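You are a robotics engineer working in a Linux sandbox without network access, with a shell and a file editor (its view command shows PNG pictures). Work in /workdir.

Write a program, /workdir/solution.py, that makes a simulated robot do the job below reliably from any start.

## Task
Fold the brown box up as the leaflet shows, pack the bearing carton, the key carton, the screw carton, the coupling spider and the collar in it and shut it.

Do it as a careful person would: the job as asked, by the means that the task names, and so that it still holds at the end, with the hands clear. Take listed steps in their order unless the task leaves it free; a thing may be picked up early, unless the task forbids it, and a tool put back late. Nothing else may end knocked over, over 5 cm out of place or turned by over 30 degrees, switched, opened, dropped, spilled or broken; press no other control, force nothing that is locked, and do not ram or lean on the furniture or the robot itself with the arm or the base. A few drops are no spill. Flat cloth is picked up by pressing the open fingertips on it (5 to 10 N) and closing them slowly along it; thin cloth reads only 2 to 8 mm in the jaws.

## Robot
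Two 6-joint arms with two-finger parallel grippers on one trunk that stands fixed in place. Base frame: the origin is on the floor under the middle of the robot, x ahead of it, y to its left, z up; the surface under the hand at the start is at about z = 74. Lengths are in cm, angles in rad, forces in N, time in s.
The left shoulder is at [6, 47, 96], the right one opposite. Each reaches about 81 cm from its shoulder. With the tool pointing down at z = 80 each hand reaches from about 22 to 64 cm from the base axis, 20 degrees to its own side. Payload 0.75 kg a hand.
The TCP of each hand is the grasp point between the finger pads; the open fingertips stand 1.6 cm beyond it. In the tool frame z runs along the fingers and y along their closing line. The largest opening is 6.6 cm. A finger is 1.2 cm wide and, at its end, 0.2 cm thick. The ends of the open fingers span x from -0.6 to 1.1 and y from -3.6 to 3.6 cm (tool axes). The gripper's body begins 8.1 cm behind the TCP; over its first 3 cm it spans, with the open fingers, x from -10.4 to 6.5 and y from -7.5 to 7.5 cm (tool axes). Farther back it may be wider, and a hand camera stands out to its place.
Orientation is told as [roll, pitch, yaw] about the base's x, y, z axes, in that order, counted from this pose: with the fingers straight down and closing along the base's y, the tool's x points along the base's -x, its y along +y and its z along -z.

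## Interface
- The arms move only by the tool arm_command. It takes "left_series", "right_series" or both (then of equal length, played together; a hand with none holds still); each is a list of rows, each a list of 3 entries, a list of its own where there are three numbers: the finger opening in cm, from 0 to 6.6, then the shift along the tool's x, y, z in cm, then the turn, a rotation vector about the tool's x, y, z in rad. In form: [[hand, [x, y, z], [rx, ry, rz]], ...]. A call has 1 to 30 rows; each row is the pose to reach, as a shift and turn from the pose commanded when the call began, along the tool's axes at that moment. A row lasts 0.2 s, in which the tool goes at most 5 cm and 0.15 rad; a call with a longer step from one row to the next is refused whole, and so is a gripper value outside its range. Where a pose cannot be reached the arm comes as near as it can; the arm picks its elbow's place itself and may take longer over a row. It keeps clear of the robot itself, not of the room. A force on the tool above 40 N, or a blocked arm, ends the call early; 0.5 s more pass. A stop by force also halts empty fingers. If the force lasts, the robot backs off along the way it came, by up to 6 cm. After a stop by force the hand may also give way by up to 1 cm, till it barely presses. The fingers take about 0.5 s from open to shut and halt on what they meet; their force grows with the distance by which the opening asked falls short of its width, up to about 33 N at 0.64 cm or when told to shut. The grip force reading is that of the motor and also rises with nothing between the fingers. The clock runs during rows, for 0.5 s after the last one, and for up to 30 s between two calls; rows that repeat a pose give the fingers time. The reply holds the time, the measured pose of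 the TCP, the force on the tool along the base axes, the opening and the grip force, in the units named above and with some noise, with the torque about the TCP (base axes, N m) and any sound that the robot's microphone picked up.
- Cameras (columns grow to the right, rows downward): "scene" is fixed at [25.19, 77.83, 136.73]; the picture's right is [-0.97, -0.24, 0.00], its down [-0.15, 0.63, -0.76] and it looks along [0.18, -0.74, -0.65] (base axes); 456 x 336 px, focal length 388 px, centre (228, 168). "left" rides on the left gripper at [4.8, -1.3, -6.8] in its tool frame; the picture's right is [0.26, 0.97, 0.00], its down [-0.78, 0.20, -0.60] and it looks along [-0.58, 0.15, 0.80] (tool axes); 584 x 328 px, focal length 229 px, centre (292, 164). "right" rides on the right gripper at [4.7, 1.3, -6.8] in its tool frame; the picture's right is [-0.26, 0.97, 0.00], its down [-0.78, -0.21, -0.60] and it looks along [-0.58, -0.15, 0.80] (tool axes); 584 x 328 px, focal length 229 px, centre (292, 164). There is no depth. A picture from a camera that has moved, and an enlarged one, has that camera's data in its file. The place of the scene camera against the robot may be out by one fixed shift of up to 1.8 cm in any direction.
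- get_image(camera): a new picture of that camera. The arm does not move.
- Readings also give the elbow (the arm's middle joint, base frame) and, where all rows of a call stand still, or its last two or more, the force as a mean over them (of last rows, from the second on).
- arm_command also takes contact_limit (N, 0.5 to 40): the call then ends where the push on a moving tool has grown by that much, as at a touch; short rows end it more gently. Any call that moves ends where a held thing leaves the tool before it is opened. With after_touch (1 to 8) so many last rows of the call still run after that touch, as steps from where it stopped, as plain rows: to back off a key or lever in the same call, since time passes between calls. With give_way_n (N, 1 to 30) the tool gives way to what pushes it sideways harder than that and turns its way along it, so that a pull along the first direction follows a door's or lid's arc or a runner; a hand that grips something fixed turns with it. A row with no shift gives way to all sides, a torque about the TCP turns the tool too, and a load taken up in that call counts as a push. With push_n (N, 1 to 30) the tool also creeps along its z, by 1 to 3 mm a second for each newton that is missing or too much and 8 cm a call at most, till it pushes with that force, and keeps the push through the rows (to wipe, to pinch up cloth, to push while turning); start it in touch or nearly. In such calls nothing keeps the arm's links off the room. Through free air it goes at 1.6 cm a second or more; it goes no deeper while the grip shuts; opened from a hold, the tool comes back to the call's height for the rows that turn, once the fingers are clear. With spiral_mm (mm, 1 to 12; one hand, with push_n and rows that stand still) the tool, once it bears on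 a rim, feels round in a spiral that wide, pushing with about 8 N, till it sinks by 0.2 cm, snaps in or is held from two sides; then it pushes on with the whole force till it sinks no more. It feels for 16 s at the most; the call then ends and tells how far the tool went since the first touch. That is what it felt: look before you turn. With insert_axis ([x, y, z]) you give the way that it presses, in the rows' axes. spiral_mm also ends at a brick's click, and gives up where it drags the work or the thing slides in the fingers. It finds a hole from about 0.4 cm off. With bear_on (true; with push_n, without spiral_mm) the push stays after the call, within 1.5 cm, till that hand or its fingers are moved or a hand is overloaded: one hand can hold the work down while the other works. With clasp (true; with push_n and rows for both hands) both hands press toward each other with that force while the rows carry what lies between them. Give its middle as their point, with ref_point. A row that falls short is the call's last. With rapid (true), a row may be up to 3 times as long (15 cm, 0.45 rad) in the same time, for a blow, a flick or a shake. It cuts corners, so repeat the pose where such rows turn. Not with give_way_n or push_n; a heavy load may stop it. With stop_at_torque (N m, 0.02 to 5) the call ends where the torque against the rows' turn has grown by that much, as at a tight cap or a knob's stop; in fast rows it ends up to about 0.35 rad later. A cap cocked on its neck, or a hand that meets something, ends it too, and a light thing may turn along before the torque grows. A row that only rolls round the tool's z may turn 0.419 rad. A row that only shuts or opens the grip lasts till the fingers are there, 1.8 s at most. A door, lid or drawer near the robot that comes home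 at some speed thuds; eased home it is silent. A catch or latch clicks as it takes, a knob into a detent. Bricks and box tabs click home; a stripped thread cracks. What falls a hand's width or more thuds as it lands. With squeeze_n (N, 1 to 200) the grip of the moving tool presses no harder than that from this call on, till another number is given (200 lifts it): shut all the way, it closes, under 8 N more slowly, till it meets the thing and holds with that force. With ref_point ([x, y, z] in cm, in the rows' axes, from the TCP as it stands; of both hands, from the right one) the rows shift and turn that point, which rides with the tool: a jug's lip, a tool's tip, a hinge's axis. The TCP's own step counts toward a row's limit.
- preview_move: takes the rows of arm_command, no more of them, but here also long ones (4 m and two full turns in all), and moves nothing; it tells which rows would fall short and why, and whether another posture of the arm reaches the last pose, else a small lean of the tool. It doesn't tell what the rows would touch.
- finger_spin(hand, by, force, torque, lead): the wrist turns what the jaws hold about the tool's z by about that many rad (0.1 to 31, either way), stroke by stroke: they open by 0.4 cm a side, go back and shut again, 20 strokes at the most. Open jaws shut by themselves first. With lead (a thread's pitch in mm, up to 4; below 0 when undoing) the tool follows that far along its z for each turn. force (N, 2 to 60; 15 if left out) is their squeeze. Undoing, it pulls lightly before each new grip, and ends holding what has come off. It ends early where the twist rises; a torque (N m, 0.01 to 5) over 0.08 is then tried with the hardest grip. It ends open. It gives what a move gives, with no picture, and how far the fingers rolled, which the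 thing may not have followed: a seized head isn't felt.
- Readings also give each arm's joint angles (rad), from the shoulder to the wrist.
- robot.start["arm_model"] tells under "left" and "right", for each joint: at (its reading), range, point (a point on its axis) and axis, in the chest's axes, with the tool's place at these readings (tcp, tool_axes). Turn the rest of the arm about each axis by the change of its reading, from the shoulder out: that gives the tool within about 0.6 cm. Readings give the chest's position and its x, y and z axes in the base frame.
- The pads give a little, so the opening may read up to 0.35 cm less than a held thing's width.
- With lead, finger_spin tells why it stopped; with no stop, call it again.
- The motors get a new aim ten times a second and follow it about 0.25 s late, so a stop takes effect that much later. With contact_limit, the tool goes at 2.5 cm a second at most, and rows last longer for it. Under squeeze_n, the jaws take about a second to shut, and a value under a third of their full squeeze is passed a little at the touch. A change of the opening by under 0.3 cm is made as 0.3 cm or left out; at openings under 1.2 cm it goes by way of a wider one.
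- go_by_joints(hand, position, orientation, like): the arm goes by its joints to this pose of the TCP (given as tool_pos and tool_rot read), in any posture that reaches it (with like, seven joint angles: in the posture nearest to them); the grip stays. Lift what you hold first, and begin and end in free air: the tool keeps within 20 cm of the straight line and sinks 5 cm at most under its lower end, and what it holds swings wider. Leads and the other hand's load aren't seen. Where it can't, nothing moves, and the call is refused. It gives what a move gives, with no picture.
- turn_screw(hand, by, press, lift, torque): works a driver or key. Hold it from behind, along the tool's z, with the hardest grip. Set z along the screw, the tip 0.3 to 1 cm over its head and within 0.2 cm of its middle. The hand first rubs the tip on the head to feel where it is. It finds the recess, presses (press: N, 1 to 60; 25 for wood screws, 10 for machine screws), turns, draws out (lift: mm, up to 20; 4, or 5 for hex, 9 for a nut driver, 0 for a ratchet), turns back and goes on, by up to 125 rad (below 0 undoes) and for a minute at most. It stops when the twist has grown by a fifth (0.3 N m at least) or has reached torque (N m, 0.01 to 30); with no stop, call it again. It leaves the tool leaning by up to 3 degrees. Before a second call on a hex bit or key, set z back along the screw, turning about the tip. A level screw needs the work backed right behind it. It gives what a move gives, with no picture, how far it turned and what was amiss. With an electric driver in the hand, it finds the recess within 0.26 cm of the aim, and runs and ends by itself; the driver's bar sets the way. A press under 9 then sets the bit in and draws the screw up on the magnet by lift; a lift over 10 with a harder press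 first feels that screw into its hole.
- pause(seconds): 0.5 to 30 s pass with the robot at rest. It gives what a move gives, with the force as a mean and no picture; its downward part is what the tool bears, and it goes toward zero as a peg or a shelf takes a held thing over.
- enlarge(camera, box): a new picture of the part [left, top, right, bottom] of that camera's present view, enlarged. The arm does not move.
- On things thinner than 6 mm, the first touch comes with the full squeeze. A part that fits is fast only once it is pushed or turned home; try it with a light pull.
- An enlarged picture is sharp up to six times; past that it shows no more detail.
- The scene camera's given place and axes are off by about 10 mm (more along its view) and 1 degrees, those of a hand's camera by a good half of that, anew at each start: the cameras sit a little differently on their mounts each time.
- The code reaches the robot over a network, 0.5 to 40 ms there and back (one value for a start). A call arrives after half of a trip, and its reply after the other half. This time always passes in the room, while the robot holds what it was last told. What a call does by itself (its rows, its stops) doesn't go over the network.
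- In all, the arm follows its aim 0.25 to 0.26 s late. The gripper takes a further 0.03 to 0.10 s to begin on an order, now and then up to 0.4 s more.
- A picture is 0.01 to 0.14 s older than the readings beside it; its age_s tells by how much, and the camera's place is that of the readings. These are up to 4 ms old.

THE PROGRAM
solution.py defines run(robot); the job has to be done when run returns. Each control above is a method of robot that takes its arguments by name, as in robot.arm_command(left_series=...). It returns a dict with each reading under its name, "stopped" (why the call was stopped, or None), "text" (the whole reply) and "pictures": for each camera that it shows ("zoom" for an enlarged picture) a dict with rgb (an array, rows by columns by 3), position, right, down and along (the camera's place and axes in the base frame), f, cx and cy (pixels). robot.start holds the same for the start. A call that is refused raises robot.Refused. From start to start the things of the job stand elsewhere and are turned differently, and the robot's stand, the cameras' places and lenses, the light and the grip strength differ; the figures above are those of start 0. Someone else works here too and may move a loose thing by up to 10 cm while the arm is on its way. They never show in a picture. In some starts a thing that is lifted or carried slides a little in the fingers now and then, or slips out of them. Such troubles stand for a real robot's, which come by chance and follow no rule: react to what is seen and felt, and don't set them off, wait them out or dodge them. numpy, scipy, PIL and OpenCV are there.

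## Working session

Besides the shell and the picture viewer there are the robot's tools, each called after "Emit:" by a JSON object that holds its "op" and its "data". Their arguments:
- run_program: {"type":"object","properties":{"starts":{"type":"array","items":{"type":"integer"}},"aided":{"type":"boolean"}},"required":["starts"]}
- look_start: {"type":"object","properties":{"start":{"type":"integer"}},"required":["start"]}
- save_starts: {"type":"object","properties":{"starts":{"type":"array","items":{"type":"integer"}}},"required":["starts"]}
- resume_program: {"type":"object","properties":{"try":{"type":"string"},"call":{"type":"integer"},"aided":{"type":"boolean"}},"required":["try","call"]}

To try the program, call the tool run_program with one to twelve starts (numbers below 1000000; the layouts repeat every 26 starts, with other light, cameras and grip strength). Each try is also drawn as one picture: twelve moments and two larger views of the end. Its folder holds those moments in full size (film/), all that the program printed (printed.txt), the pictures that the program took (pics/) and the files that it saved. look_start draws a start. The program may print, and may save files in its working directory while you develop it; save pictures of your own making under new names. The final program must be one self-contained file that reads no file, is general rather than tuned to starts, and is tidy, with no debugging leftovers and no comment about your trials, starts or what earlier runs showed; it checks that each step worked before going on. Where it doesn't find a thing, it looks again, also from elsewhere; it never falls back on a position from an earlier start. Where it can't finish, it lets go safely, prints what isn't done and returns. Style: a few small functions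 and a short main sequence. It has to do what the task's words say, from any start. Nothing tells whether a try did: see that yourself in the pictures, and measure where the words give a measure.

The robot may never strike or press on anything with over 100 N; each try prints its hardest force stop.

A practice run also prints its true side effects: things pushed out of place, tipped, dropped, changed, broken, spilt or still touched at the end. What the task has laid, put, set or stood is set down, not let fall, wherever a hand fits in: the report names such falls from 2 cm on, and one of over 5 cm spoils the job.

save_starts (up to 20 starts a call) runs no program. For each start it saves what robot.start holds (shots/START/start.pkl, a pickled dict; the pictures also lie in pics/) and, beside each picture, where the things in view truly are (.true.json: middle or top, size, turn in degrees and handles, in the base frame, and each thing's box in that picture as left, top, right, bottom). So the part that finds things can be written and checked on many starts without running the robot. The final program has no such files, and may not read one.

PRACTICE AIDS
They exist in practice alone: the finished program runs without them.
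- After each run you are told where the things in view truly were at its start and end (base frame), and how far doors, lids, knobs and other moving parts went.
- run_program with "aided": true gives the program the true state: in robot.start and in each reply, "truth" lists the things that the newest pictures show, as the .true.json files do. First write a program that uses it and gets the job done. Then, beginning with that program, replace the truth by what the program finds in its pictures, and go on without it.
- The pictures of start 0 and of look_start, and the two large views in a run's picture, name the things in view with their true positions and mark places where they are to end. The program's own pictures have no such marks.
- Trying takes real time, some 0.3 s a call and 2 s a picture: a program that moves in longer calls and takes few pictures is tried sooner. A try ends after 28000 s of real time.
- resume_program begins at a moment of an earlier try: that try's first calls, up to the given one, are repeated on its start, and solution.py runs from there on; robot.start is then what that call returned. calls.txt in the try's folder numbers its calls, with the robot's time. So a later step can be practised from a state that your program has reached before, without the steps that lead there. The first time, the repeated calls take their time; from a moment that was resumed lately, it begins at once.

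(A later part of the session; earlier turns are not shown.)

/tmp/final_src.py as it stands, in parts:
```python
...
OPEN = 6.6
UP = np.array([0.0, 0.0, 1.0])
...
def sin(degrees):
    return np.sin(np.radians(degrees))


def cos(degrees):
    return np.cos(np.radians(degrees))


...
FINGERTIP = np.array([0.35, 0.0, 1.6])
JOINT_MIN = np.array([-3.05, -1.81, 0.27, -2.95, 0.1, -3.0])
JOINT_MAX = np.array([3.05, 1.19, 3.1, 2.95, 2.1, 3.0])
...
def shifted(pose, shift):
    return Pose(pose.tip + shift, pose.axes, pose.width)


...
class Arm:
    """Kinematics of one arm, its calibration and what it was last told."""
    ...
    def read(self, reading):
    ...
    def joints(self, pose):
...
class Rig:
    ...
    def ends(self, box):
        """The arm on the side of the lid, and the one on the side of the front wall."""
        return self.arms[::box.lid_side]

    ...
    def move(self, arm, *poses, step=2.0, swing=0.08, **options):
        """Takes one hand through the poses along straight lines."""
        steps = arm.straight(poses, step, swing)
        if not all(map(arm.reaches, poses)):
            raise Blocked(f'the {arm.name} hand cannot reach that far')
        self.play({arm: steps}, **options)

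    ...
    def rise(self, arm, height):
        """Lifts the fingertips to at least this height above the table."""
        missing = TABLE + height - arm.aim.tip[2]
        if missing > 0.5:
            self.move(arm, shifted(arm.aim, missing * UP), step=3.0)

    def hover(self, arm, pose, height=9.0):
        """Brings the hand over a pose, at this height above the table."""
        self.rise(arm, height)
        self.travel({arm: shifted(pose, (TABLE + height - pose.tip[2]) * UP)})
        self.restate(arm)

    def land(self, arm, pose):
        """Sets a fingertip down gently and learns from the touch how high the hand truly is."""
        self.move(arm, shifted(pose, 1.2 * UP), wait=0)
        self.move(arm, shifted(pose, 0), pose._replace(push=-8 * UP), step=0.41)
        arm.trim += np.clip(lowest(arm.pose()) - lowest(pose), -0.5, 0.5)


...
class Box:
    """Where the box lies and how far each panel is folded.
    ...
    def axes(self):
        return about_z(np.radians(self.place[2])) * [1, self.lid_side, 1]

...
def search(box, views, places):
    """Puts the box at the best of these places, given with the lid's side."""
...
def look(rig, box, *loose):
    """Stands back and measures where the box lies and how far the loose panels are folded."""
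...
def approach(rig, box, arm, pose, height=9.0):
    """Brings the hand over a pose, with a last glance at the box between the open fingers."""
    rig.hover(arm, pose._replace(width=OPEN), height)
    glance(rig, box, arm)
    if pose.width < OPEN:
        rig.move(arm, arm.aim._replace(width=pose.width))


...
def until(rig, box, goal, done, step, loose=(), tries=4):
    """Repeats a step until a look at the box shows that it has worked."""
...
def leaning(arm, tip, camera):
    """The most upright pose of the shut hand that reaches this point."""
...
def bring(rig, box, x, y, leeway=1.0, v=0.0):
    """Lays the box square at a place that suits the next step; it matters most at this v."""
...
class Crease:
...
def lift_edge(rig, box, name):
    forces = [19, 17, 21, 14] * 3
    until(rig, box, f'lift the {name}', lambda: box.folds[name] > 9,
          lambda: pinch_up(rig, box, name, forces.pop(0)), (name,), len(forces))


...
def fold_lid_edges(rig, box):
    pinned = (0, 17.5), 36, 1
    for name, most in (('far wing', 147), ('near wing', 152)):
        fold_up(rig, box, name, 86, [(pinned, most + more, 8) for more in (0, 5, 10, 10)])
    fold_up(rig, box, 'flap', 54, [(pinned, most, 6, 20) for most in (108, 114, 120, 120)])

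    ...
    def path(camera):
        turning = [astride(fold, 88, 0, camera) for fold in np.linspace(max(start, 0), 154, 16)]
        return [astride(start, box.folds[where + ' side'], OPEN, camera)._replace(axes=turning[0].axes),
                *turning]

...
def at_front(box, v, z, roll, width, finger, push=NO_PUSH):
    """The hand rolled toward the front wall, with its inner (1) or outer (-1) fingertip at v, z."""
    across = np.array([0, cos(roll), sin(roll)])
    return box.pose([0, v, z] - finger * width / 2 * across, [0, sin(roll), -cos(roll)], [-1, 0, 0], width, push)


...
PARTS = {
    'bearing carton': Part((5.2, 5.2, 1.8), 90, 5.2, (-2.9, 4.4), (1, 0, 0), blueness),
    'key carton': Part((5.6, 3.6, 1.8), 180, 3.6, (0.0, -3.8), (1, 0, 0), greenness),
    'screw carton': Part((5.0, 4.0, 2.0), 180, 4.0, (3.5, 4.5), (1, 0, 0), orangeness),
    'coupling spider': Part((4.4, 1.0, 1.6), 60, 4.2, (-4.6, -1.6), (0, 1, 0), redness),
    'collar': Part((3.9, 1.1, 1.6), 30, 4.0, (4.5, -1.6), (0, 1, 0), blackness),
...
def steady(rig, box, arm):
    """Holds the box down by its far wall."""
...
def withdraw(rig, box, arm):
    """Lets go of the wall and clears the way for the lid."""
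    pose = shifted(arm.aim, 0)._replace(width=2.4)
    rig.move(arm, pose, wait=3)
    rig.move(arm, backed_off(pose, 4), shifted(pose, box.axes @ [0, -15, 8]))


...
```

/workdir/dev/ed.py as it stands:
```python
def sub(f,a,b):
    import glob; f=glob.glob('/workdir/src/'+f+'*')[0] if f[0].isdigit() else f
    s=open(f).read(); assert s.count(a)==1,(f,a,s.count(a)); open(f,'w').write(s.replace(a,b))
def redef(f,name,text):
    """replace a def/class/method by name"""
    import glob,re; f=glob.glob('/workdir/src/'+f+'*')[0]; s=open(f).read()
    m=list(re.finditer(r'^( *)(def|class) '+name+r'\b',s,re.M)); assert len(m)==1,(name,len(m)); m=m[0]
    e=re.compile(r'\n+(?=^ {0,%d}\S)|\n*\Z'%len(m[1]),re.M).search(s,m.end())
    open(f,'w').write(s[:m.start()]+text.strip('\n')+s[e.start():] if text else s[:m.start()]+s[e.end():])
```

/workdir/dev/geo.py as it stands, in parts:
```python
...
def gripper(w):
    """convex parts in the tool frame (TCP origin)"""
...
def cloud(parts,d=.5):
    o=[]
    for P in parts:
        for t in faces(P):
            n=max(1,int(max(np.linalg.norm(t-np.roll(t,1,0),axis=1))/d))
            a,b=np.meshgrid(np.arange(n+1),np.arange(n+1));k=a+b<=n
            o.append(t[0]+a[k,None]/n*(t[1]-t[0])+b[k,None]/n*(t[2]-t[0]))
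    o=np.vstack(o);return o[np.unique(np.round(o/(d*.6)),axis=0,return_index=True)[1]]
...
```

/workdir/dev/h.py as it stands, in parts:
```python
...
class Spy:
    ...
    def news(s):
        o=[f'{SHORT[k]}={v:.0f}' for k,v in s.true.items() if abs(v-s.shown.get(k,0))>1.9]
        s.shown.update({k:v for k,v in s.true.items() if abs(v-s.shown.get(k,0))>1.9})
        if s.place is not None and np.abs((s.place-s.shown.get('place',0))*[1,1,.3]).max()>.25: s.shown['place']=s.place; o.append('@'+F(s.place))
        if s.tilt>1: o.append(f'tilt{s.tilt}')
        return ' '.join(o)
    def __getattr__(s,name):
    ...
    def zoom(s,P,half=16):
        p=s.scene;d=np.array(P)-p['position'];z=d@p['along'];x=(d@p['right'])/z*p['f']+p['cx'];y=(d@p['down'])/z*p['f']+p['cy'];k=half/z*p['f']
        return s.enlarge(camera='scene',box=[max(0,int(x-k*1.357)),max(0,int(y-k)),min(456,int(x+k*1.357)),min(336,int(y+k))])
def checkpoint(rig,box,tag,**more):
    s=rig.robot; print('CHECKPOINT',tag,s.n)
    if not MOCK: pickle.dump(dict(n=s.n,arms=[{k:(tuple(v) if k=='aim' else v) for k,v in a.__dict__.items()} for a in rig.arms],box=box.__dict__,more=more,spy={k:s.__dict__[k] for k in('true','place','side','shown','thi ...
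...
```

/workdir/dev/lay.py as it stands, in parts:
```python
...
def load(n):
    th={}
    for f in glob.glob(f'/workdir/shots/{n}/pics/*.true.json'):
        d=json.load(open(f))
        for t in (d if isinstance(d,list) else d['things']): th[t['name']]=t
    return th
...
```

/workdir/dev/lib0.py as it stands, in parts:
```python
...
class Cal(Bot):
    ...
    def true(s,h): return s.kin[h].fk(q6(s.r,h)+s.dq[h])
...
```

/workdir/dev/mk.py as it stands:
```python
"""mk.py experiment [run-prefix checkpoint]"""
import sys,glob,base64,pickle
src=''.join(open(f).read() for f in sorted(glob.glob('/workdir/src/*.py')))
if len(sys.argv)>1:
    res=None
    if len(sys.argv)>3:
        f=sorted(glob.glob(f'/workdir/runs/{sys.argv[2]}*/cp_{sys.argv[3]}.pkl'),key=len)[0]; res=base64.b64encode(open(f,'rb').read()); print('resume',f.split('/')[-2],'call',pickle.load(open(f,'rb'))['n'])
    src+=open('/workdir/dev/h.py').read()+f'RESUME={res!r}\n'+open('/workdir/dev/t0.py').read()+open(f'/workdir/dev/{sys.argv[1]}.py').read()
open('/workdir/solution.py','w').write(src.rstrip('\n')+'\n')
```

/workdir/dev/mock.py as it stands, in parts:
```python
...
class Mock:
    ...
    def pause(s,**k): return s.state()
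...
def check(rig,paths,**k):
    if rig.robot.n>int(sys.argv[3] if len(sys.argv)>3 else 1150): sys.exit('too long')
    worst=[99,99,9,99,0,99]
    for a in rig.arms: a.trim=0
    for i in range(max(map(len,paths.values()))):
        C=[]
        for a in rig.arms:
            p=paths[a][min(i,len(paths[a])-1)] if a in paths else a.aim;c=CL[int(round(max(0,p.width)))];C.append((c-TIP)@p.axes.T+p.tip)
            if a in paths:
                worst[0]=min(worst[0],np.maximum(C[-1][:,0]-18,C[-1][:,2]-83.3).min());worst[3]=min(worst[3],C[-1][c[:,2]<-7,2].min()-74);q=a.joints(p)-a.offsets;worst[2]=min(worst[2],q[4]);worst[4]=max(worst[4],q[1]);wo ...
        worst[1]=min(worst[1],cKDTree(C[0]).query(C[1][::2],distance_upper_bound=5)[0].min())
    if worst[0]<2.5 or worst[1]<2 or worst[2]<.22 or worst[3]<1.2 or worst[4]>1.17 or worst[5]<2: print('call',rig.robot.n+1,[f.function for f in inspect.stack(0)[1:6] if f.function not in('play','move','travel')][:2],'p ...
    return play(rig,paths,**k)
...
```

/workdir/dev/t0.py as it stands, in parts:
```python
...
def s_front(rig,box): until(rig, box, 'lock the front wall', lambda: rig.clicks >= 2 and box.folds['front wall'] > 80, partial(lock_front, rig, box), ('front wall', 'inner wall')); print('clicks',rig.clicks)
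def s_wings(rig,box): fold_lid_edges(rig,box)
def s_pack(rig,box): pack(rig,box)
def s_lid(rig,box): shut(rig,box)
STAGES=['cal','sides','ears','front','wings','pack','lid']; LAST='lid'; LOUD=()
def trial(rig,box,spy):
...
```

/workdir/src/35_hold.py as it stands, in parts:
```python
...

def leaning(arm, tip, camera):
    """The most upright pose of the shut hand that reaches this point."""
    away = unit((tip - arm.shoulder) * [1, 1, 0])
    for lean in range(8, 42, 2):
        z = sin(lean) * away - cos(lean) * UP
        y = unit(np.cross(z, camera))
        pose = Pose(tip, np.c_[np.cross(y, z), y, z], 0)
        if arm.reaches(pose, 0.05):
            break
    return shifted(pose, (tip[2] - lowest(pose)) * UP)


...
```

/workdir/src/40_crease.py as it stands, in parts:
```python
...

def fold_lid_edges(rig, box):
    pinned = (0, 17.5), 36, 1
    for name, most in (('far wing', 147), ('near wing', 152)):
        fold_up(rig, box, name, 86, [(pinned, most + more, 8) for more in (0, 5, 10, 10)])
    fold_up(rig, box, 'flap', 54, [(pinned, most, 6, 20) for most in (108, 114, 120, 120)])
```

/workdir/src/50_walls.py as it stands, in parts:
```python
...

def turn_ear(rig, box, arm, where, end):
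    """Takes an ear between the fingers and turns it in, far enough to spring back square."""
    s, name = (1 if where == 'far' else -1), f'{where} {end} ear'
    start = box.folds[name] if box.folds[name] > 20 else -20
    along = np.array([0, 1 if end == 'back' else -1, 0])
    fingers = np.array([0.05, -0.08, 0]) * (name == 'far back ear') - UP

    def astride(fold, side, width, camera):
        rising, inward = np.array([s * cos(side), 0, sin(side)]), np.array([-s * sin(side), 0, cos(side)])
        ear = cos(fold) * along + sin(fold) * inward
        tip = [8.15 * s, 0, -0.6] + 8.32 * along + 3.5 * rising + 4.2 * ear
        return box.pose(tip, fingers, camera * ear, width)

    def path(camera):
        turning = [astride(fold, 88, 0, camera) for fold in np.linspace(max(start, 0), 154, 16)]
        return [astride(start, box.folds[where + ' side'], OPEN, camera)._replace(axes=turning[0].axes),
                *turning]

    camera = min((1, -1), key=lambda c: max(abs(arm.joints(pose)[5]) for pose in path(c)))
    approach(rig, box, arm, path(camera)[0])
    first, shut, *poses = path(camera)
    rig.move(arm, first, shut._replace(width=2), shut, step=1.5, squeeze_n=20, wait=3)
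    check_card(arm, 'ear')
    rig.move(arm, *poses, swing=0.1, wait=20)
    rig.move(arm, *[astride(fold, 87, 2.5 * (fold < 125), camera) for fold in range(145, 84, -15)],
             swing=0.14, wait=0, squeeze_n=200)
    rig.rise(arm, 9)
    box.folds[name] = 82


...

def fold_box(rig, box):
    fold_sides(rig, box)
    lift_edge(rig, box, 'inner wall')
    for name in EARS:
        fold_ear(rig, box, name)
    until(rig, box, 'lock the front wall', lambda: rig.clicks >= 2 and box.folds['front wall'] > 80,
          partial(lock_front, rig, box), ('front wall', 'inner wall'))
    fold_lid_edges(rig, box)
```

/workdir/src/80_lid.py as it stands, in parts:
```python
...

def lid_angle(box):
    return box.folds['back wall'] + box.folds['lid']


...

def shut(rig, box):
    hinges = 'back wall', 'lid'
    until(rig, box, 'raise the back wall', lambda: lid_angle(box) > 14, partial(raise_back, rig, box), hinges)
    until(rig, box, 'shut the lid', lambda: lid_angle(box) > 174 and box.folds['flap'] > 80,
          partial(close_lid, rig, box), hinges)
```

```bash
cd /workdir && python - <<'E'
import sys; sys.path.insert(0,'dev')
from ed import *
sub('50','def fold_box(','''def at_back(box, radius, angle, roll, finger):
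    """The open hand rolled toward the back wall, one fingertip at this place about its hinge."""
    return at_front(box, 8.65 + radius * cos(angle), 0.15 + radius * sin(angle), -roll, OPEN, -finger)


def swing_back(rig, box):
    """Swings the back wall up against the ears by the lid's end, and lays the lid open again."""
    back, front = rig.ends(box)
    lift_edge(rig, box, 'flap')
    bring(rig, box, 39, -14, 2.5, 30)
    steady(rig, box, front)
    approach(rig, box, back, at_back(box, 26.3, 0, 40, -1), 12)
    rig.land(back, at_back(box, 26.3, 0, 40, -1))
    rig.move(back, at_back(box, 24.3, 0, 40, -1), at_back(box, 22.8, 4, 40, -1), step=0.7)
    for a in range(10, 98, 30):
        rig.move(back, *[at_back(box, 22.3, angle, 40, -1) for angle in range(a, a + 28, 9)], step=1.0)
    rig.robot.pause(seconds=3)
    rig.move(back, *[at_back(box, 22.3, angle, angle - 58, -1) for angle in (88, 78, 68, 58)])
    for a in (70, 25):
        rig.move(back, *[at_back(box, 19.6, angle, 0, 1) for angle in range(a, max(a - 45, -1), -5)])
    rig.robot.pause(seconds=15)
    rig.move(back, back.aim)
    rig.rise(back, 16)
    withdraw(rig, box, front)


def fold_box(''')
open('dev/t8.py','w').write('''
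LOUD=('swing_back','rise','withdraw')
def trial(rig,box,spy):
    swing_back(rig,box); look(rig,box,'back wall','lid'); checkpoint(rig,box,'back',stage='front')
''')
E
python dev/mk.py t8 077_start46 front && python dev/mock.py 20 | tail;  python dev/mk.py t8 086_start213 front; cat > /tmp/mk2.py <<'E'
E
python dev/mock.py 5 31.5 | tail
```

```text
resume 077_start46 call 469
CHECKPOINT back 532
resume 086_start213 call 429
call 474 ['land', 'swing_back'] platform 14.8 hands 99.0 q5 0.67 body z 6.1 q2 0.52 key 0.7
call 475 ['land', 'swing_back'] platform 14.9 hands 99.0 q5 0.66 body z 4.9 q2 0.55 key 0.0
call 476 ['swing_back', 'trial'] platform 14.9 hands 99.0 q5 0.64 body z 4.9 q2 0.57 key 0.2
CHECKPOINT back 491
```

Emit:
{"op": "resume_program", "data": {"try": "086_start213", "call": 429, "aided": true}}

```text
start 213: the program ran to its end; ended at 948 s after 61 calls; force stops 0; side effects: none; picture: runs/087_start213/film.png
truly, at the start (base frame, cm): brown box middle [35.7, -12.9, 74.1], turned 28.0 degrees; bearing carton middle [56.3, 21.9, 74.9], turned 86.0 degrees; brown box inside top [35.7, -12.8, 74.3], turned 28.0 degrees; key carton middle [58.8, -2.1, 74.9], turned 73.0 degrees; screw carton middle [61.4, -21.0, 75.0], turned 91.0 degrees; coupling spider middle [48.6, 13.2, 74.8], turned 135.0 degrees; collar middle [60.0, -13.4, 74.8], turned -90.0 degrees; brown box front wall middle [40.9, -22.7, 74.1], turned to -0.0 degrees (shut 90.0, open 0.0); brown box wall top middle [42.2, -25.2, 74.1], turned to 0.0 degrees (shut 90.0, open 0.0); brown box left front ear middle [31.6, -27.8, 74.1], turned to -0.0 degrees (shut 90.0, open 0.0); brown box inner wall middle [43.4, -27.5, 74.1], turned to 0.0 degrees (shut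 90.0, open 0.0); brown box left side middle [26.4, -17.8, 74.1], turned to 0.0 degrees (shut 90.0, open 0.0); brown box right front ear middle [50.3, -18.0, 74.1], turned to -0.0 degrees (shut 90.0, open 0.0); brown box right side middle [45.1, -8.0, 74.1], turned to 0.0 degrees (shut 90.0, open 0.0); brown box back wall middle [30.6, -3.1, 74.1], turned to -0.0 degrees (shut 90.0, open 0.0); brown box left back ear middle [21.3, -8.1, 74.1], turned to 0.0 degrees (shut 90.0, open 0.0)
truly, at the end (base frame, cm): brown box middle [38.4, -14.5, 74.1], turned -1.0 degrees; bearing carton middle [56.3, 21.9, 74.9], turned 86.0 degrees; brown box inside top [38.4, -14.3, 74.3], turned -1.0 degrees; key carton middle [58.8, -2.1, 74.9], turned 73.0 degrees; screw carton middle [61.4, -21.0, 75.0], turned 91.0 degrees; coupling spider middle [54.0, 14.0, 74.8], turned 154.0 degrees; collar middle [60.0, -13.4, 74.8], turned -90.0 degrees; brown box wall top middle [38.3, -22.9, 78.9], turned to 90.9 degrees (shut 90.0, open 0.0); brown box lid flap middle [39.0, 17.1, 74.8], turned to 18.9 degrees (shut 90.0, open 0.0); brown box front wall middle [38.3, -23.2, 76.6], turned to 89.4 degrees (shut 90.0, open 0.0); brown box inner wall middle [38.3, -22.5, 76.6], turned to 88.3 degrees (shut 90.0, open 0.0); brown box lid middle [38.8, 7.1, 74.3], turned to -3.2 degrees (shut 90.0, open 0.0); brown box left lid wing middle [29.3, 7.6, 74.3], turned to 0.6 degrees (shut 90.0, open 0.0); brown box right lid wing middle [48.4, 7.3, 74.3], turned to 0.6 degrees (shut 90.0, open 0.0); brown box left side middle [30.3, -14.4, 76.6], turned to 89.7 degrees (shut 90.0, open 0.0); brown box back wall middle [38.6, -3.4, 74.3], turned to 2.5 degrees (shut 90.0, open 0.0)
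truly, parts that move: brown box front wall turns from 90 (shut) to 0 (open) degrees: -0 at the start, -0.2 to 90.6 on the way, 89.4 at the end; brown box wall top turns from 90 (shut) to 0 (open) degrees: 0 at the start, 0 to 97.7 on the way, 90.9 at the end; brown box left front ear turns from 90 (shut) to 0 (open) degrees: -0 at the start, -58.7 to 154 on the way, 89.6 at the end; brown box inner wall turns from 90 (shut) to 0 (open) degrees: 0 at the start, -0.1 to 100.7 on the way, 88.3 at the end; brown box left side turns from 90 (shut) to 0 (open) degrees: 0 at the start, 0 to 154.7 on the way, 89.7 at the end; brown box right front ear turns from 90 (shut) to 0 (open) degrees: -0 at the start, -75.5 to 152.9 on the way, 89.6 at the end; brown box right side turns from 90 (shut) to 0 (open) degrees: 0 at the start, 0 to 159.9 on the way, 89.8 at the end; brown box back wall turns from 90 (shut) to 0 (open) degrees: -0 at the start, -2.6 to 2.5 on the way, 2.5 at the end
```

```bash
cd /workdir && ./oo
```

```text
== runs/087_start213
443 rise l e[-0.0 0.3 -0.2] F[0 1 -4] w0.00 g18 
444 rise r e[-0.2 0.0 0.0] F[-1 0 -4] w0.00 g15 
447 LOOK 0.99 @ 38.6 -13.0 -1.7 err 0.13 -0.18 -1.05
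   glance l pinch_up 0.94 230 d 0.21 -0.05 0.25
460 rise l e[0.0 -0.1 -0.3] F[-1 -0 -3] w6.56 g0 
463 LOOK 0.99 @ 38.5 -14.6 -1.4 err 0.10 -0.09 -0.77 flap 17/17
   glance r steady 0.58 323 d 0.06 -0.18 -0.22
475 swing_back l e[0.2 0.3 -0.1] F[-1 2 -4] w6.56 g1 lid=3 flap=22
476 swing_back l e[0.1 0.3 -0.1] F[-0 2 -4] w6.59 g1 lid=14
477 swing_back l e[0.2 0.4 -0.3] F[-5 7 -1] w6.56 g0 
478 swing_back l e[0.3 0.3 -0.3] F[-8 11 -2] w6.56 g0 lid=11
480 swing_back l e[0.1 0.3 -0.4] F[3 -2 0] w6.56 g0 lid=2 flap=19
481 swing_back l e[0.0 -0.0 -0.2] F[5 -5 -0] w6.56 g0 lid=-1
482 swing_back l e[-0.1 -0.1 0.2] F[1 -1 1] w6.56 g0 lid=-3
484 swing_back l e[-0.1 -0.1 0.1] F[-1 -1 4] w6.56 g1 
485 rise l e[-0.2 -0.0 0.0] F[-1 -0 -4] w6.56 g0 
486 withdraw r e[-0.2 -0.2 -0.7] F[2 1 1] w2.40 g0 
487 withdraw r e[0.2 -0.2 -0.1] F[5 1 -3] w2.40 g0 
490 LOOK 0.99 @ 38.5 -14.7 -1.5 err 0.07 -0.17 -0.89 bw 1/-0? lid -2/-3
```

```bash
cd /workdir && ls runs/087_start213/pics | tr '\n' ' ' | sed 's/[0-9]*_[a-z]*.json //g' | cut -c1-900; ls runs/087_start213/film | tr '\n' ' '; sed -n '476,482p' runs/087_start213/calls.txt | cut -c1-100
```

```text
481_right.png 484_left.png 490_right.png 498_left.png 499_right.png 502_left.png 515_left.png 516_right.png 519_right.png 525_left.png 543_left.png 544_right.png 
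00_0s.png 01_42s.png 02_68s.png 03_108s.png 04_159s.png 05_223s.png 06_285s.png 07_399s.png 08_553s.png 09_724s.png 10_809s.png 11_948s.png 476 901.5 s arm_command
477 905.0 s arm_command
478 908.5 s arm_command
479 912.0 s pause
480 915.4 s arm_command
481 917.9 s arm_command
482 919.8 s arm_command
```

```bash
cd /workdir && python - <<'E'
import sys; sys.path.insert(0,'/workdir/dev')
from lay import load
for n in range(26):
    t=load(n); print(n,t.get('yellow hex key',t.get('key block',{})).get('centre',[0,0])[:2],end='; ')
E
```

```text
0 [0, 0]; 1 [30.5, 51.5]; 2 [0, 0]; 3 [0, 0]; 4 [30.5, 31.5]; 5 [0, 0]; 6 [0, 0]; 7 [0, 0]; 8 [0, 0]; 9 [0, 0]; 10 [0, 0]; 11 [0, 0]; 12 [0, 0]; 13 [30.5, 31.5]; 14 [30.5, 41.5]; 15 [0, 0]; 16 [0, 0]; 17 [0, 0]; 18 [0, 0]; 19 [0, 0]; 20 [30.5, 41.5]; 21 [0, 0]; 22 [30.5, 41.5]; 23 [0, 0]; 24 [0, 0]; 25 [0, 0]; 
```

```bash
cd /workdir && python - <<'E'
import glob,pickle
K={}
for f in glob.glob('/workdir/runs/0[78]*/cp_cal.pkl'):
    n=int(f.split('start')[1].split('/')[0])%26; t=pickle.load(open(f,'rb'))['spy']['things']
    K[n]=(t.get('yellow hex key',{}).get('centre',[0,0])[:2],t.get('bush block',{}).get('centre',[0,0])[:2])
print(*[f'{n}:{K[n][0]}' for n in sorted(K)]); print(K[6],K[4]); print(t['yellow hex key'])
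E
```

```text
0:[30.5, 56.5] 1:[30.5, 51.5] 2:[30.5, 41.5] 3:[30.5, 41.5] 4:[30.5, 31.5] 5:[30.5, 41.5] 6:[35.5, 41.5] 7:[30.5, 51.5] 8:[30.5, 41.5] 9:[30.5, 56.5] 10:[30.5, 41.5] 11:[30.5, 51.5] 12:[30.5, 56.5] 13:[30.5, 31.5] 14:[30.5, 41.5] 15:[30.5, 51.5] 16:[30.5, 41.5] 17:[30.5, 41.5] 18:[30.5, 41.5] 19:[30.5, 41.5] 20:[30.5, 41.5] 21:[30.5, 41.5] 22:[30.5, 41.5] 23:[30.5, 51.5] 24:[30.5, 56.5] 25:[30.5, 41.5]
([35.5, 41.5], [52.5, 43.5]) ([30.5, 31.5], [47.5, 33.5])
{'name': 'yellow hex key', 'centre': [35.5, 41.5, 80.0], 'size': [7.2, 1.6, 10.8], 'yaw': -90.0, 'tilt': 0, 'foot_top_z': [74.6, 85.4]}
```

```bash
cd /workdir && python - <<'E'
import sys,re; sys.path.insert(0,'dev')
from ed import *
s80=open('src/80_lid.py').read()
def cut(name):
    global s80
    m=re.search(r'^def '+name+r'\b.*?\n\n\n',s80,re.S|re.M); s80=s80[:m.start()]+s80[m.end():]; return m[0]
hold=cut('steady')+cut('withdraw'); la=cut('lid_angle')
open('src/80_lid.py','w').write(s80)
sub('35','def leaning(',hold+'def leaning(')
redef('50','at_back',la+'''def at_back(box, radius, angle, roll, finger):
    """The open hand rolled toward the back wall, with one fingertip on an arc about its hinge."""
    pose = at_front(box, 8.65 + radius * cos(angle), 0.15 + radius * sin(angle), -roll, OPEN, -finger)
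    return shifted(pose, 4 * box.axes[:, 0])
''')
redef('50','swing_back','''
def swing_back(rig, box):
    """Slides one finger under the lid's end and swings the back wall up against the ears."""
    back, front = rig.ends(box)
    lift_edge(rig, box, 'flap')
    bring(rig, box, 39, -14, 2, 30)
    steady(rig, box, front)
    approach(rig, box, back, at_back(box, 26.3, 0, 35, -1), 12)
    rig.land(back, at_back(box, 26.3, 0, 35, -1))
    rig.move(back, at_back(box, 24.3, 0, 35, -1), at_back(box, 22.8, 4, 35, -1), step=0.7)
    rig.move(back, *[at_back(box, 22.3, angle, 35, -1) for angle in range(10, 101, 6)], step=1.0)
    rig.robot.pause(seconds=5)
    rig.move(back, *[at_back(box, 22.3, angle, 35, -1) for angle in range(90, 39, -10)],
             at_back(box, 29, 40, 35, -1))
    withdraw(rig, box, front)
    box.folds['back wall'] = 40


def lay_open(rig, box):
    """Lays the lid, which has sprung back part of the way, on the table again."""
    back, front = rig.ends(box)
    steady(rig, box, front)
    poses = [at_back(box, 19.6, angle, 0, 1) for angle in np.linspace(lid_angle(box) + 12, 0, 12)]
    rig.hover(back, poses[0], 24)
    rig.move(back, *poses)
    rig.robot.pause(seconds=10)
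    rig.rise(back, 10)
    withdraw(rig, box, front)
    box.folds.update({'back wall': 0, 'lid': 0})


def fold_back(rig, box):
    until(rig, box, 'fold the back wall', lambda: lid_angle(box) > 25,
          partial(swing_back, rig, box), LID_HINGES)
    until(rig, box, 'lay the lid open', lambda: lid_angle(box) < 4,
          partial(lay_open, rig, box), LID_HINGES)
''')
sub('50','    fold_lid_edges(rig, box)','    fold_back(rig, box)\n    fold_lid_edges(rig, box)')
sub('50','''}


def turn_ear''','''}
LID_HINGES = 'back wall', 'lid'


def turn_ear''')
redef('80','shut','''
def shut(rig, box):
    until(rig, box, 'raise the back wall', lambda: lid_angle(box) > 14,
          partial(raise_back, rig, box), LID_HINGES)
    until(rig, box, 'shut the lid', lambda: lid_angle(box) > 174 and box.folds['flap'] > 80,
          partial(close_lid, rig, box), LID_HINGES)
''')
sub('/workdir/dev/t0.py',"def s_wings(","def s_back(rig,box): fold_back(rig,box)\ndef s_wings(")
sub('/workdir/dev/t0.py',"'front','wings'","'front','back','wings'")
open('dev/t8.py','w').write('''
LOUD=('swing_back','lay_open','raise_back')
def _pause(s,seconds):
    if inspect.stack(0)[1].function=='swing_back' and not MOCK:
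        s.zoom(s.rig.arms[0].aim.tip*[0,0,0]+[39,-10*s.side,84],22); print('top',s.news(),s.true['back wall'],'back wall' in s.fresh)
    return s.__getattr__('pause')(seconds=seconds)
Spy.pause=_pause
''')
E
python dev/mk.py t8 077_start46 front && python dev/mock.py 20 41.5 1300| grep -vE 'FETCH|SLIDE';  python dev/mk.py t8 086_start213 front; python dev/mock.py 5 31.5 1300 | grep -vE 'FETCH|SLIDE'
```

```text
resume 077_start46 call 469
While trying to fold the back wall: the right hand cannot reach that far
   at 517 ['swing_back:rig.move(back, *[at_back(box, 22.3, angle, 35, -1) for angle']
While trying to fold the back wall: the right hand cannot reach that far
   at 538 ['swing_back:rig.move(back, *[at_back(box, 22.3, angle, 35, -1) for angle']
While trying to fold the back wall: the right hand cannot reach that far
   at 559 ['swing_back:rig.move(back, *[at_back(box, 22.3, angle, 35, -1) for angle']
While trying to fold the back wall: the right hand cannot reach that far
   at 580 ['swing_back:rig.move(back, *[at_back(box, 22.3, angle, 35, -1) for angle']
FAILED could not fold the back wall ['run', 'trial', 's_back', 'fold_back', 'until']
resume 086_start213 call 429
call 474 ['land', 'swing_back'] platform 18.8 hands 99.0 q5 0.69 body z 6.9 q2 0.58 key 1.2
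call 475 ['land', 'swing_back'] platform 18.8 hands 99.0 q5 0.67 body z 5.7 q2 0.61 key 0.3
call 476 ['swing_back', 'until'] platform 18.8 hands 99.0 q5 0.66 body z 5.7 q2 0.63 key 0.8
While trying to fold the back wall: the left hand cannot reach that far
   at 476 ['swing_back:rig.move(back, *[at_back(box, 22.3, angle, 35, -1) for angle']
call 495 ['land', 'swing_back'] platform 18.9 hands 99.0 q5 0.69 body z 6.9 q2 0.58 key 1.2
call 496 ['land', 'swing_back'] platform 18.9 hands 99.0 q5 0.67 body z 5.7 q2 0.61 key 0.3
call 497 ['swing_back', 'until'] platform 18.9 hands 99.0 q5 0.66 body z 5.7 q2 0.63 key 0.8
While trying to fold the back wall: the left hand cannot reach that far
   at 497 ['swing_back:rig.move(back, *[at_back(box, 22.3, angle, 35, -1) for angle']
call 516 ['land', 'swing_back'] platform 18.9 hands 99.0 q5 0.69 body z 6.9 q2 0.58 key 1.3
call 517 ['land', 'swing_back'] platform 19.0 hands 99.0 q5 0.67 body z 5.7 q2 0.61 key 0.4
call 518 ['swing_back', 'until'] platform 19.0 hands 99.0 q5 0.66 body z 5.7 q2 0.63 key 0.8
While trying to fold the back wall: the left hand cannot reach that far
   at 518 ['swing_back:rig.move(back, *[at_back(box, 22.3, angle, 35, -1) for angle']
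call 537 ['land', 'swing_back'] platform 19.0 hands 99.0 q5 0.69 body z 6.9 q2 0.58 key 1.3
call 538 ['land', 'swing_back'] platform 19.0 hands 99.0 q5 0.67 body z 5.7 q2 0.61 key 0.4
call 539 ['swing_back', 'until'] platform 19.0 hands 99.0 q5 0.66 body z 5.7 q2 0.63 key 0.9
While trying to fold the back wall: the left hand cannot reach that far
   at 539 ['swing_back:rig.move(back, *[at_back(box, 22.3, angle, 35, -1) for angle']
FAILED could not fold the back wall ['run', 'trial', 's_back', 'fold_back', 'until']
```

```bash
cd /workdir && python - <<'E'
import sys; sys.path.insert(0,'/workdir/dev')
from v import *
from geo import gripper,cloud
t=pickle.load(open(glob.glob('/workdir/runs/07*_start13/cp_cal.pkl')[0],'rb'))['spy']['things']
for k in t:
    if 'box' not in k and k not in PARTS and t[k]['centre'][1]<38 and t[k]['centre'][0]<62: print(k,t[k]['centre'],t[k]['size'],t[k]['yaw'])
s=pickle.load(open('/workdir/shots/13/start.pkl','rb')); L,R=Arm('left',s),Arm('right',s); C0=cloud(gripper(6.6),1.); KEY=31.5
def clear(p):
    C=(C0-FINGERTIP)@p.axes.T+p.tip
    return [np.linalg.norm(np.maximum(np.abs(C-[x,y,z])-h,0),axis=1).min() for x,y,z,h in((30.5,KEY,84.6,[.8,3.6,.8]),(30.5,KEY,76.1,[3,3,2.1]),(47.5,33.5,75.5,[10.5,5,1.5]))]
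def ab(b,r,a,roll,f,u): return shifted(at_front(b,8.65+r*cos(a),.15+r*sin(a),-roll,OPEN,-f),u*b.axes[:,0])
def marg(arm,p):
    q=arm.joints(p); return min((q-JOINT_MIN).min(),(JOINT_MAX-q).min())
for x,y,u in product((36,39),(-14,-16,-18),(0,)):
    b=Box([x,y+1.8,0],1); c=np.min([clear(shifted(ab(b,26.3,0,40,-1,u),h*UP)) for h in range(0,11,2)],0)
    b=Box([x+1.3,y-1.8,0],1)
    print(x,y,u,c,'top',np.array([marg(L,ab(b,22.3,100,r,-1,0)) for r in(35,40,45,50)]),'lay',np.array([marg(L,ab(b,19.6,a,0,1,0)) for a in(62,50,0)]+[marg(L,ab(b,19.6,55,0,1,0)._replace(tip=ab(b,19.6,55,0,1,0).tip*[1,1,0]+[0,0,96]))]),'steady %.2f'%marg(R,b.pose([8.15,-3.5,3.3],[0,sin(32),-cos(32)],[0,1,0],2.4)))
E
```

```text
yellow hex key [30.5, 31.5, 80.0] [7.2, 1.6, 10.8] -90.0
key block [30.5, 31.5, 76.1] [6.0, 6.0, 4.2] -90.0
rest button [42.4, 36.0, 75.5] [1.8, 1.8, 1.9] -90.0
small drill bush [39.8, 31.0, 75.7] [1.8, 1.8, 2.2] -90.0
large drill bush [50.0, 31.0, 75.7] [2.2, 2.2, 2.2] -90.0
bush block [47.5, 33.5, 74.6] [9.0, 19.2, 1.3] -90.0
36 -14 0 [0.   0.15 0.18] top [-0.07  0.32  0.42  0.48] lay [0.56 0.64 0.55 0.56] steady 0.58
36 -16 0 [0.56 0.91 1.51] top [-0.07 -0.07  0.31  0.4 ] lay [0.48 0.59 0.51 0.51] steady 0.60
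36 -18 0 [2.05 0.96 1.9 ] top [-0.07 -0.07 -0.07  0.28] lay [0.4  0.52 0.47 0.44] steady 0.61
39 -14 0 [1.55 3.04 0.18] top [-0.07 -0.07  0.29  0.39] lay [0.47 0.57 0.49 0.5 ] steady 0.52
39 -16 0 [1.65 3.04 1.51] top [-0.07 -0.07 -0.07  0.27] lay [0.39 0.51 0.46 0.43] steady 0.53
39 -18 0 [2.97 3.04 1.9 ] top [-0.07 -0.07 -0.07 -0.07] lay [0.25 0.44 0.42 0.26] steady 0.55
```

```bash
cd /workdir && python - <<'E'
import sys,re; sys.path.insert(0,'dev')
from ed import *
redef('50','at_back','''def at_back(box, radius, angle, roll, finger):
    """The open hand rolled toward the back wall, with one fingertip on an arc about its hinge."""
    return at_front(box, 8.65 + radius * cos(angle), 0.15 + radius * sin(angle), -roll, OPEN, -finger)
''')
redef('50','swing_back','''
def swing_back(rig, box):
    """Slides one finger under the lid's end and swings the back wall up against the ears."""
    def under(angle, radius=22.3):
        return at_back(box, radius, angle, np.interp(angle, [40, 100], [40, 54]), -1)

    back, front = rig.ends(box)
    lift_edge(rig, box, 'flap')
    bring(rig, box, 39, -15, 1.5, 20)
    steady(rig, box, front)
    approach(rig, box, back, under(0, 26.3), 12)
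    rig.land(back, under(0, 26.3))
    rig.move(back, under(0, 24.3), under(4, 22.8), step=0.7)
    rig.move(back, *map(under, range(10, 101, 6)), step=1.0)
    rig.robot.pause(seconds=5)
    rig.move(back, *map(under, range(90, 39, -10)), under(40, 29))
    withdraw(rig, box, front)
    box.folds['back wall'] = 40
''')
sub('/workdir/dev/mock.py',"(47.5,75.5,[9.5,5,1.5])","(47.5,75.5,[9.5,2,1.5])")
E
python dev/mk.py t8 077_start46 front && python dev/mock.py 20 41.5 1300| grep -vE 'FETCH|SLIDE' | head;  python dev/mk.py t8 086_start213 front; python dev/mock.py 5 31.5 1300 | grep -vE 'FETCH|SLIDE' | head -20
```

```text
resume 077_start46 call 469
CHECKPOINT back 544
CHECKPOINT wings 686
CHECKPOINT pack 881
call 888 ['hover', 'approach'] platform 2.3 hands 99.0 q5 0.85 body z 17.8 q2 0.19 key 46.3
CHECKPOINT lid 939
resume 086_start213 call 429
call 474 ['land', 'swing_back'] platform 14.8 hands 99.0 q5 0.67 body z 6.1 q2 0.52 key 1.6
call 475 ['land', 'swing_back'] platform 14.9 hands 99.0 q5 0.66 body z 4.9 q2 0.55 key 1.6
call 476 ['swing_back', 'until'] platform 14.9 hands 99.0 q5 0.64 body z 4.9 q2 0.57 key 1.9
CHECKPOINT back 503
CHECKPOINT wings 645
CHECKPOINT pack 817
call 824 ['hover', 'approach'] platform 2.3 hands 99.0 q5 0.92 body z 17.8 q2 0.31 key 5.5
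CHECKPOINT lid 875
```

Emit:
{"op": "resume_program", "data": {"try": "086_start213", "call": 429, "aided": true}}

```text
start 213: the program ran to its end; ended at 2026 s after 604 calls; force stops 0; side effects: none; picture: runs/088_start213/film.png
truly, at the start (base frame, cm): brown box middle [35.7, -12.9, 74.1], turned 28.0 degrees; bearing carton middle [56.3, 21.9, 74.9], turned 86.0 degrees; brown box inside top [35.7, -12.8, 74.3], turned 28.0 degrees; key carton middle [58.8, -2.1, 74.9], turned 73.0 degrees; screw carton middle [61.4, -21.0, 75.0], turned 91.0 degrees; coupling spider middle [48.6, 13.2, 74.8], turned 135.0 degrees; collar middle [60.0, -13.4, 74.8], turned -90.0 degrees; brown box front wall middle [40.9, -22.7, 74.1], turned to -0.0 degrees (shut 90.0, open 0.0); brown box wall top middle [42.2, -25.2, 74.1], turned to 0.0 degrees (shut 90.0, open 0.0); brown box left front ear middle [31.6, -27.8, 74.1], turned to -0.0 degrees (shut 90.0, open 0.0); brown box inner wall middle [43.4, -27.5, 74.1], turned to 0.0 degrees (shut 90.0, open 0.0); brown box left side middle [26.4, -17.8, 74.1], turned to 0.0 degrees (shut 90.0, open 0.0); brown box right front ear middle [50.3, -18.0, 74.1], turned to -0.0 degrees (shut 90.0, open 0.0); brown box right side middle [45.1, -8.0, 74.1], turned to 0.0 degrees (shut 90.0, open 0.0); brown box back wall middle [30.6, -3.1, 74.1], turned to -0.0 degrees (shut 90.0, open 0.0); brown box left back ear middle [21.3, -8.1, 74.1], turned to 0.0 degrees (shut 90.0, open 0.0)
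truly, at the end (base frame, cm): brown box middle [33.3, -5.3, 74.1], turned 1.0 degrees; bearing carton middle [30.3, -0.6, 75.2], turned -178.0 degrees; key carton middle [33.4, -9.1, 75.2], turned 91.0 degrees; screw carton middle [36.5, -0.7, 75.3], turned 92.0 degrees; coupling spider middle [28.8, -6.8, 75.1], turned -61.0 degrees; collar middle [38.0, -7.1, 75.1], turned -96.0 degrees; brown box wall top middle [33.5, -13.6, 79.0], turned to 90.4 degrees (shut 90.0, open 0.0); yellow hex key middle [30.5, 41.5, 80.0], turned -90.0 degrees; brown box front wall middle [33.5, -13.9, 76.6], turned to 89.4 degrees (shut 90.0, open 0.0); brown box inner wall middle [33.4, -13.2, 76.6], turned to 88.7 degrees (shut 90.0, open 0.0); brown box lid flap middle [33.4, -12.8, 76.3], turned to 84.9 degrees (shut 90.0, open 0.0); brown box lid middle [33.3, -4.5, 78.6], turned to 94.8 degrees (shut 90.0, open 0.0); brown box left side middle [25.1, -5.4, 76.6], turned to 89.6 degrees (shut 90.0, open 0.0); brown box left lid wing middle [25.6, -4.9, 76.7], turned to 89.4 degrees (shut 90.0, open 0.0); key block middle [30.5, 41.5, 76.1], turned -90.0 degrees; brown box back wall middle [33.1, 3.5, 76.6], turned to 87.5 degrees (shut 90.0, open 0.0)
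truly, parts that move: brown box front wall turns from 90 (shut) to 0 (open) degrees: -0 at the start, -0 to 89.4 on the way, 89.4 at the end; brown box wall top turns from 90 (shut) to 0 (open) degrees: 0 at the start, 0 to 91 on the way, 90.4 at the end; brown box left front ear turns from 90 (shut) to 0 (open) degrees: -0 at the start, -0 to 89.6 on the way, 89.6 at the end; brown box inner wall turns from 90 (shut) to 0 (open) degrees: 0 at the start, 0 to 88.7 on the way, 88.7 at the end; brown box left side turns from 90 (shut) to 0 (open) degrees: 0 at the start, 0 to 89.7 on the way, 89.6 at the end; brown box right front ear turns from 90 (shut) to 0 (open) degrees: -0 at the start, -0 to 89.6 on the way, 89.6 at the end; brown box right side turns from 90 (shut) to 0 (open) degrees: 0 at the start, 0 to 90.1 on the way, 89.6 at the end; brown box back wall turns from 90 (shut) to 0 (open) degrees: -0 at the start, -0 to 90.5 on the way, 87.5 at the end
```

```bash
cd /workdir && ./oo "" 'swing_back|lay_open|raise_back|top|While|LOOK.*[a-z] -?[0-9]+/|FAIL|Error' 110
```

```text
== runs/088_start213
463 LOOK 0.99 @ 38.7 -14.7 -0.9 err 0.02 -0.12 -0.42 flap 17/17
475 swing_back l e[0.3 0.5 -0.2] F[-1 3 -4] w6.59 g0 lid=2 flap=23
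476 swing_back l e[0.5 13.7 -2.6] F[-5 6 0] w6.59 g0 lid=14
477 swing_back l e[0.2 0.3 -0.3] F[-6 8 0] w6.59 g0 bw=89 lid=12 flap=20
top  89.5 True
480 swing_back l e[0.0 -0.1 0.1] F[4 -3 -1] w6.59 g0 bw=39 lid=-0
485 LOOK 0.96 @ 38.6 -14.9 -1.2 err 0.10 -0.15 -0.52 bw 38/39 lid 1/-0
496 lay_open l e[-0.0 -0.2 0.1] F[-0 -1 3] w6.59 g0 lid=-3
503 LOOK 0.99 @ 38.4 -14.8 -1.4 err 0.02 -0.11 -0.54 bw 1/2 lid -2/-3
537 LOOK 0.98 @ 34.8 -9.1 6.1 err 0.16 -0.13 -0.76 fwg -3/0
571 LOOK 0.98 @ 34.1 -8.5 6.5 err 0.17 -0.05 -0.65 fwg -2/1
607 LOOK 0.96 @ 33.7 -8.5 7.0 err 0.14 -0.09 -0.56 fwg 6/9
641 LOOK 0.99 @ 34.0 -8.5 6.2 err 0.13 -0.05 -0.29 fwg 24/23
684 LOOK 0.99 @ 33.9 -9.2 3.7 err 0.05 -0.07 -0.42 fwg 97/96
718 LOOK 0.99 @ 40.3 -13.6 -2.9 err 0.06 -0.17 -0.47 nwg 19/18
743 LOOK 0.95 @ 39.4 -14.7 -2.3 err -0.02 -0.18 -0.48 nwg 94/94
767 LOOK 0.96 @ 38.7 -15.9 -1.5 err 0.07 -0.20 -0.62 flap 63/62
965 raise_back l e[-0.1 0.1 -0.1] F[-0 2 2] w0.22 g14 nwg=90
966 raise_back l e[-0.1 0.2 0.0] F[-4 11 -2] w0.22 g13 bw=68
968 raise_back l e[0.1 -0.3 0.2] F[3 -7 -1] w3.02 g0 bw=10
974 LOOK 0.97 @ 33.4 -5.7 1.0 err 0.09 -0.19 -0.33 bw 10/10? lid -2/-2
985 raise_back l e[-0.0 0.0 0.0] F[-0 0 2] w0.22 g14 
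986 raise_back l e[-0.0 0.1 0.1] F[-4 11 -2] w0.22 g14 bw=76 @33.3 -5.5 1.1
988 raise_back l e[-0.0 -0.1 0.2] F[4 -7 -3] w2.97 g0 bw=20
994 LOOK 0.96 @ 33.3 -5.7 0.6 err 0.10 -0.14 -0.48 bw 16/20? lid 3/-1
1033 LOOK 1.00 @ 33.4 -5.5 0.4 err 0.14 -0.17 -0.67 bw 90/88? lid 94/95
```

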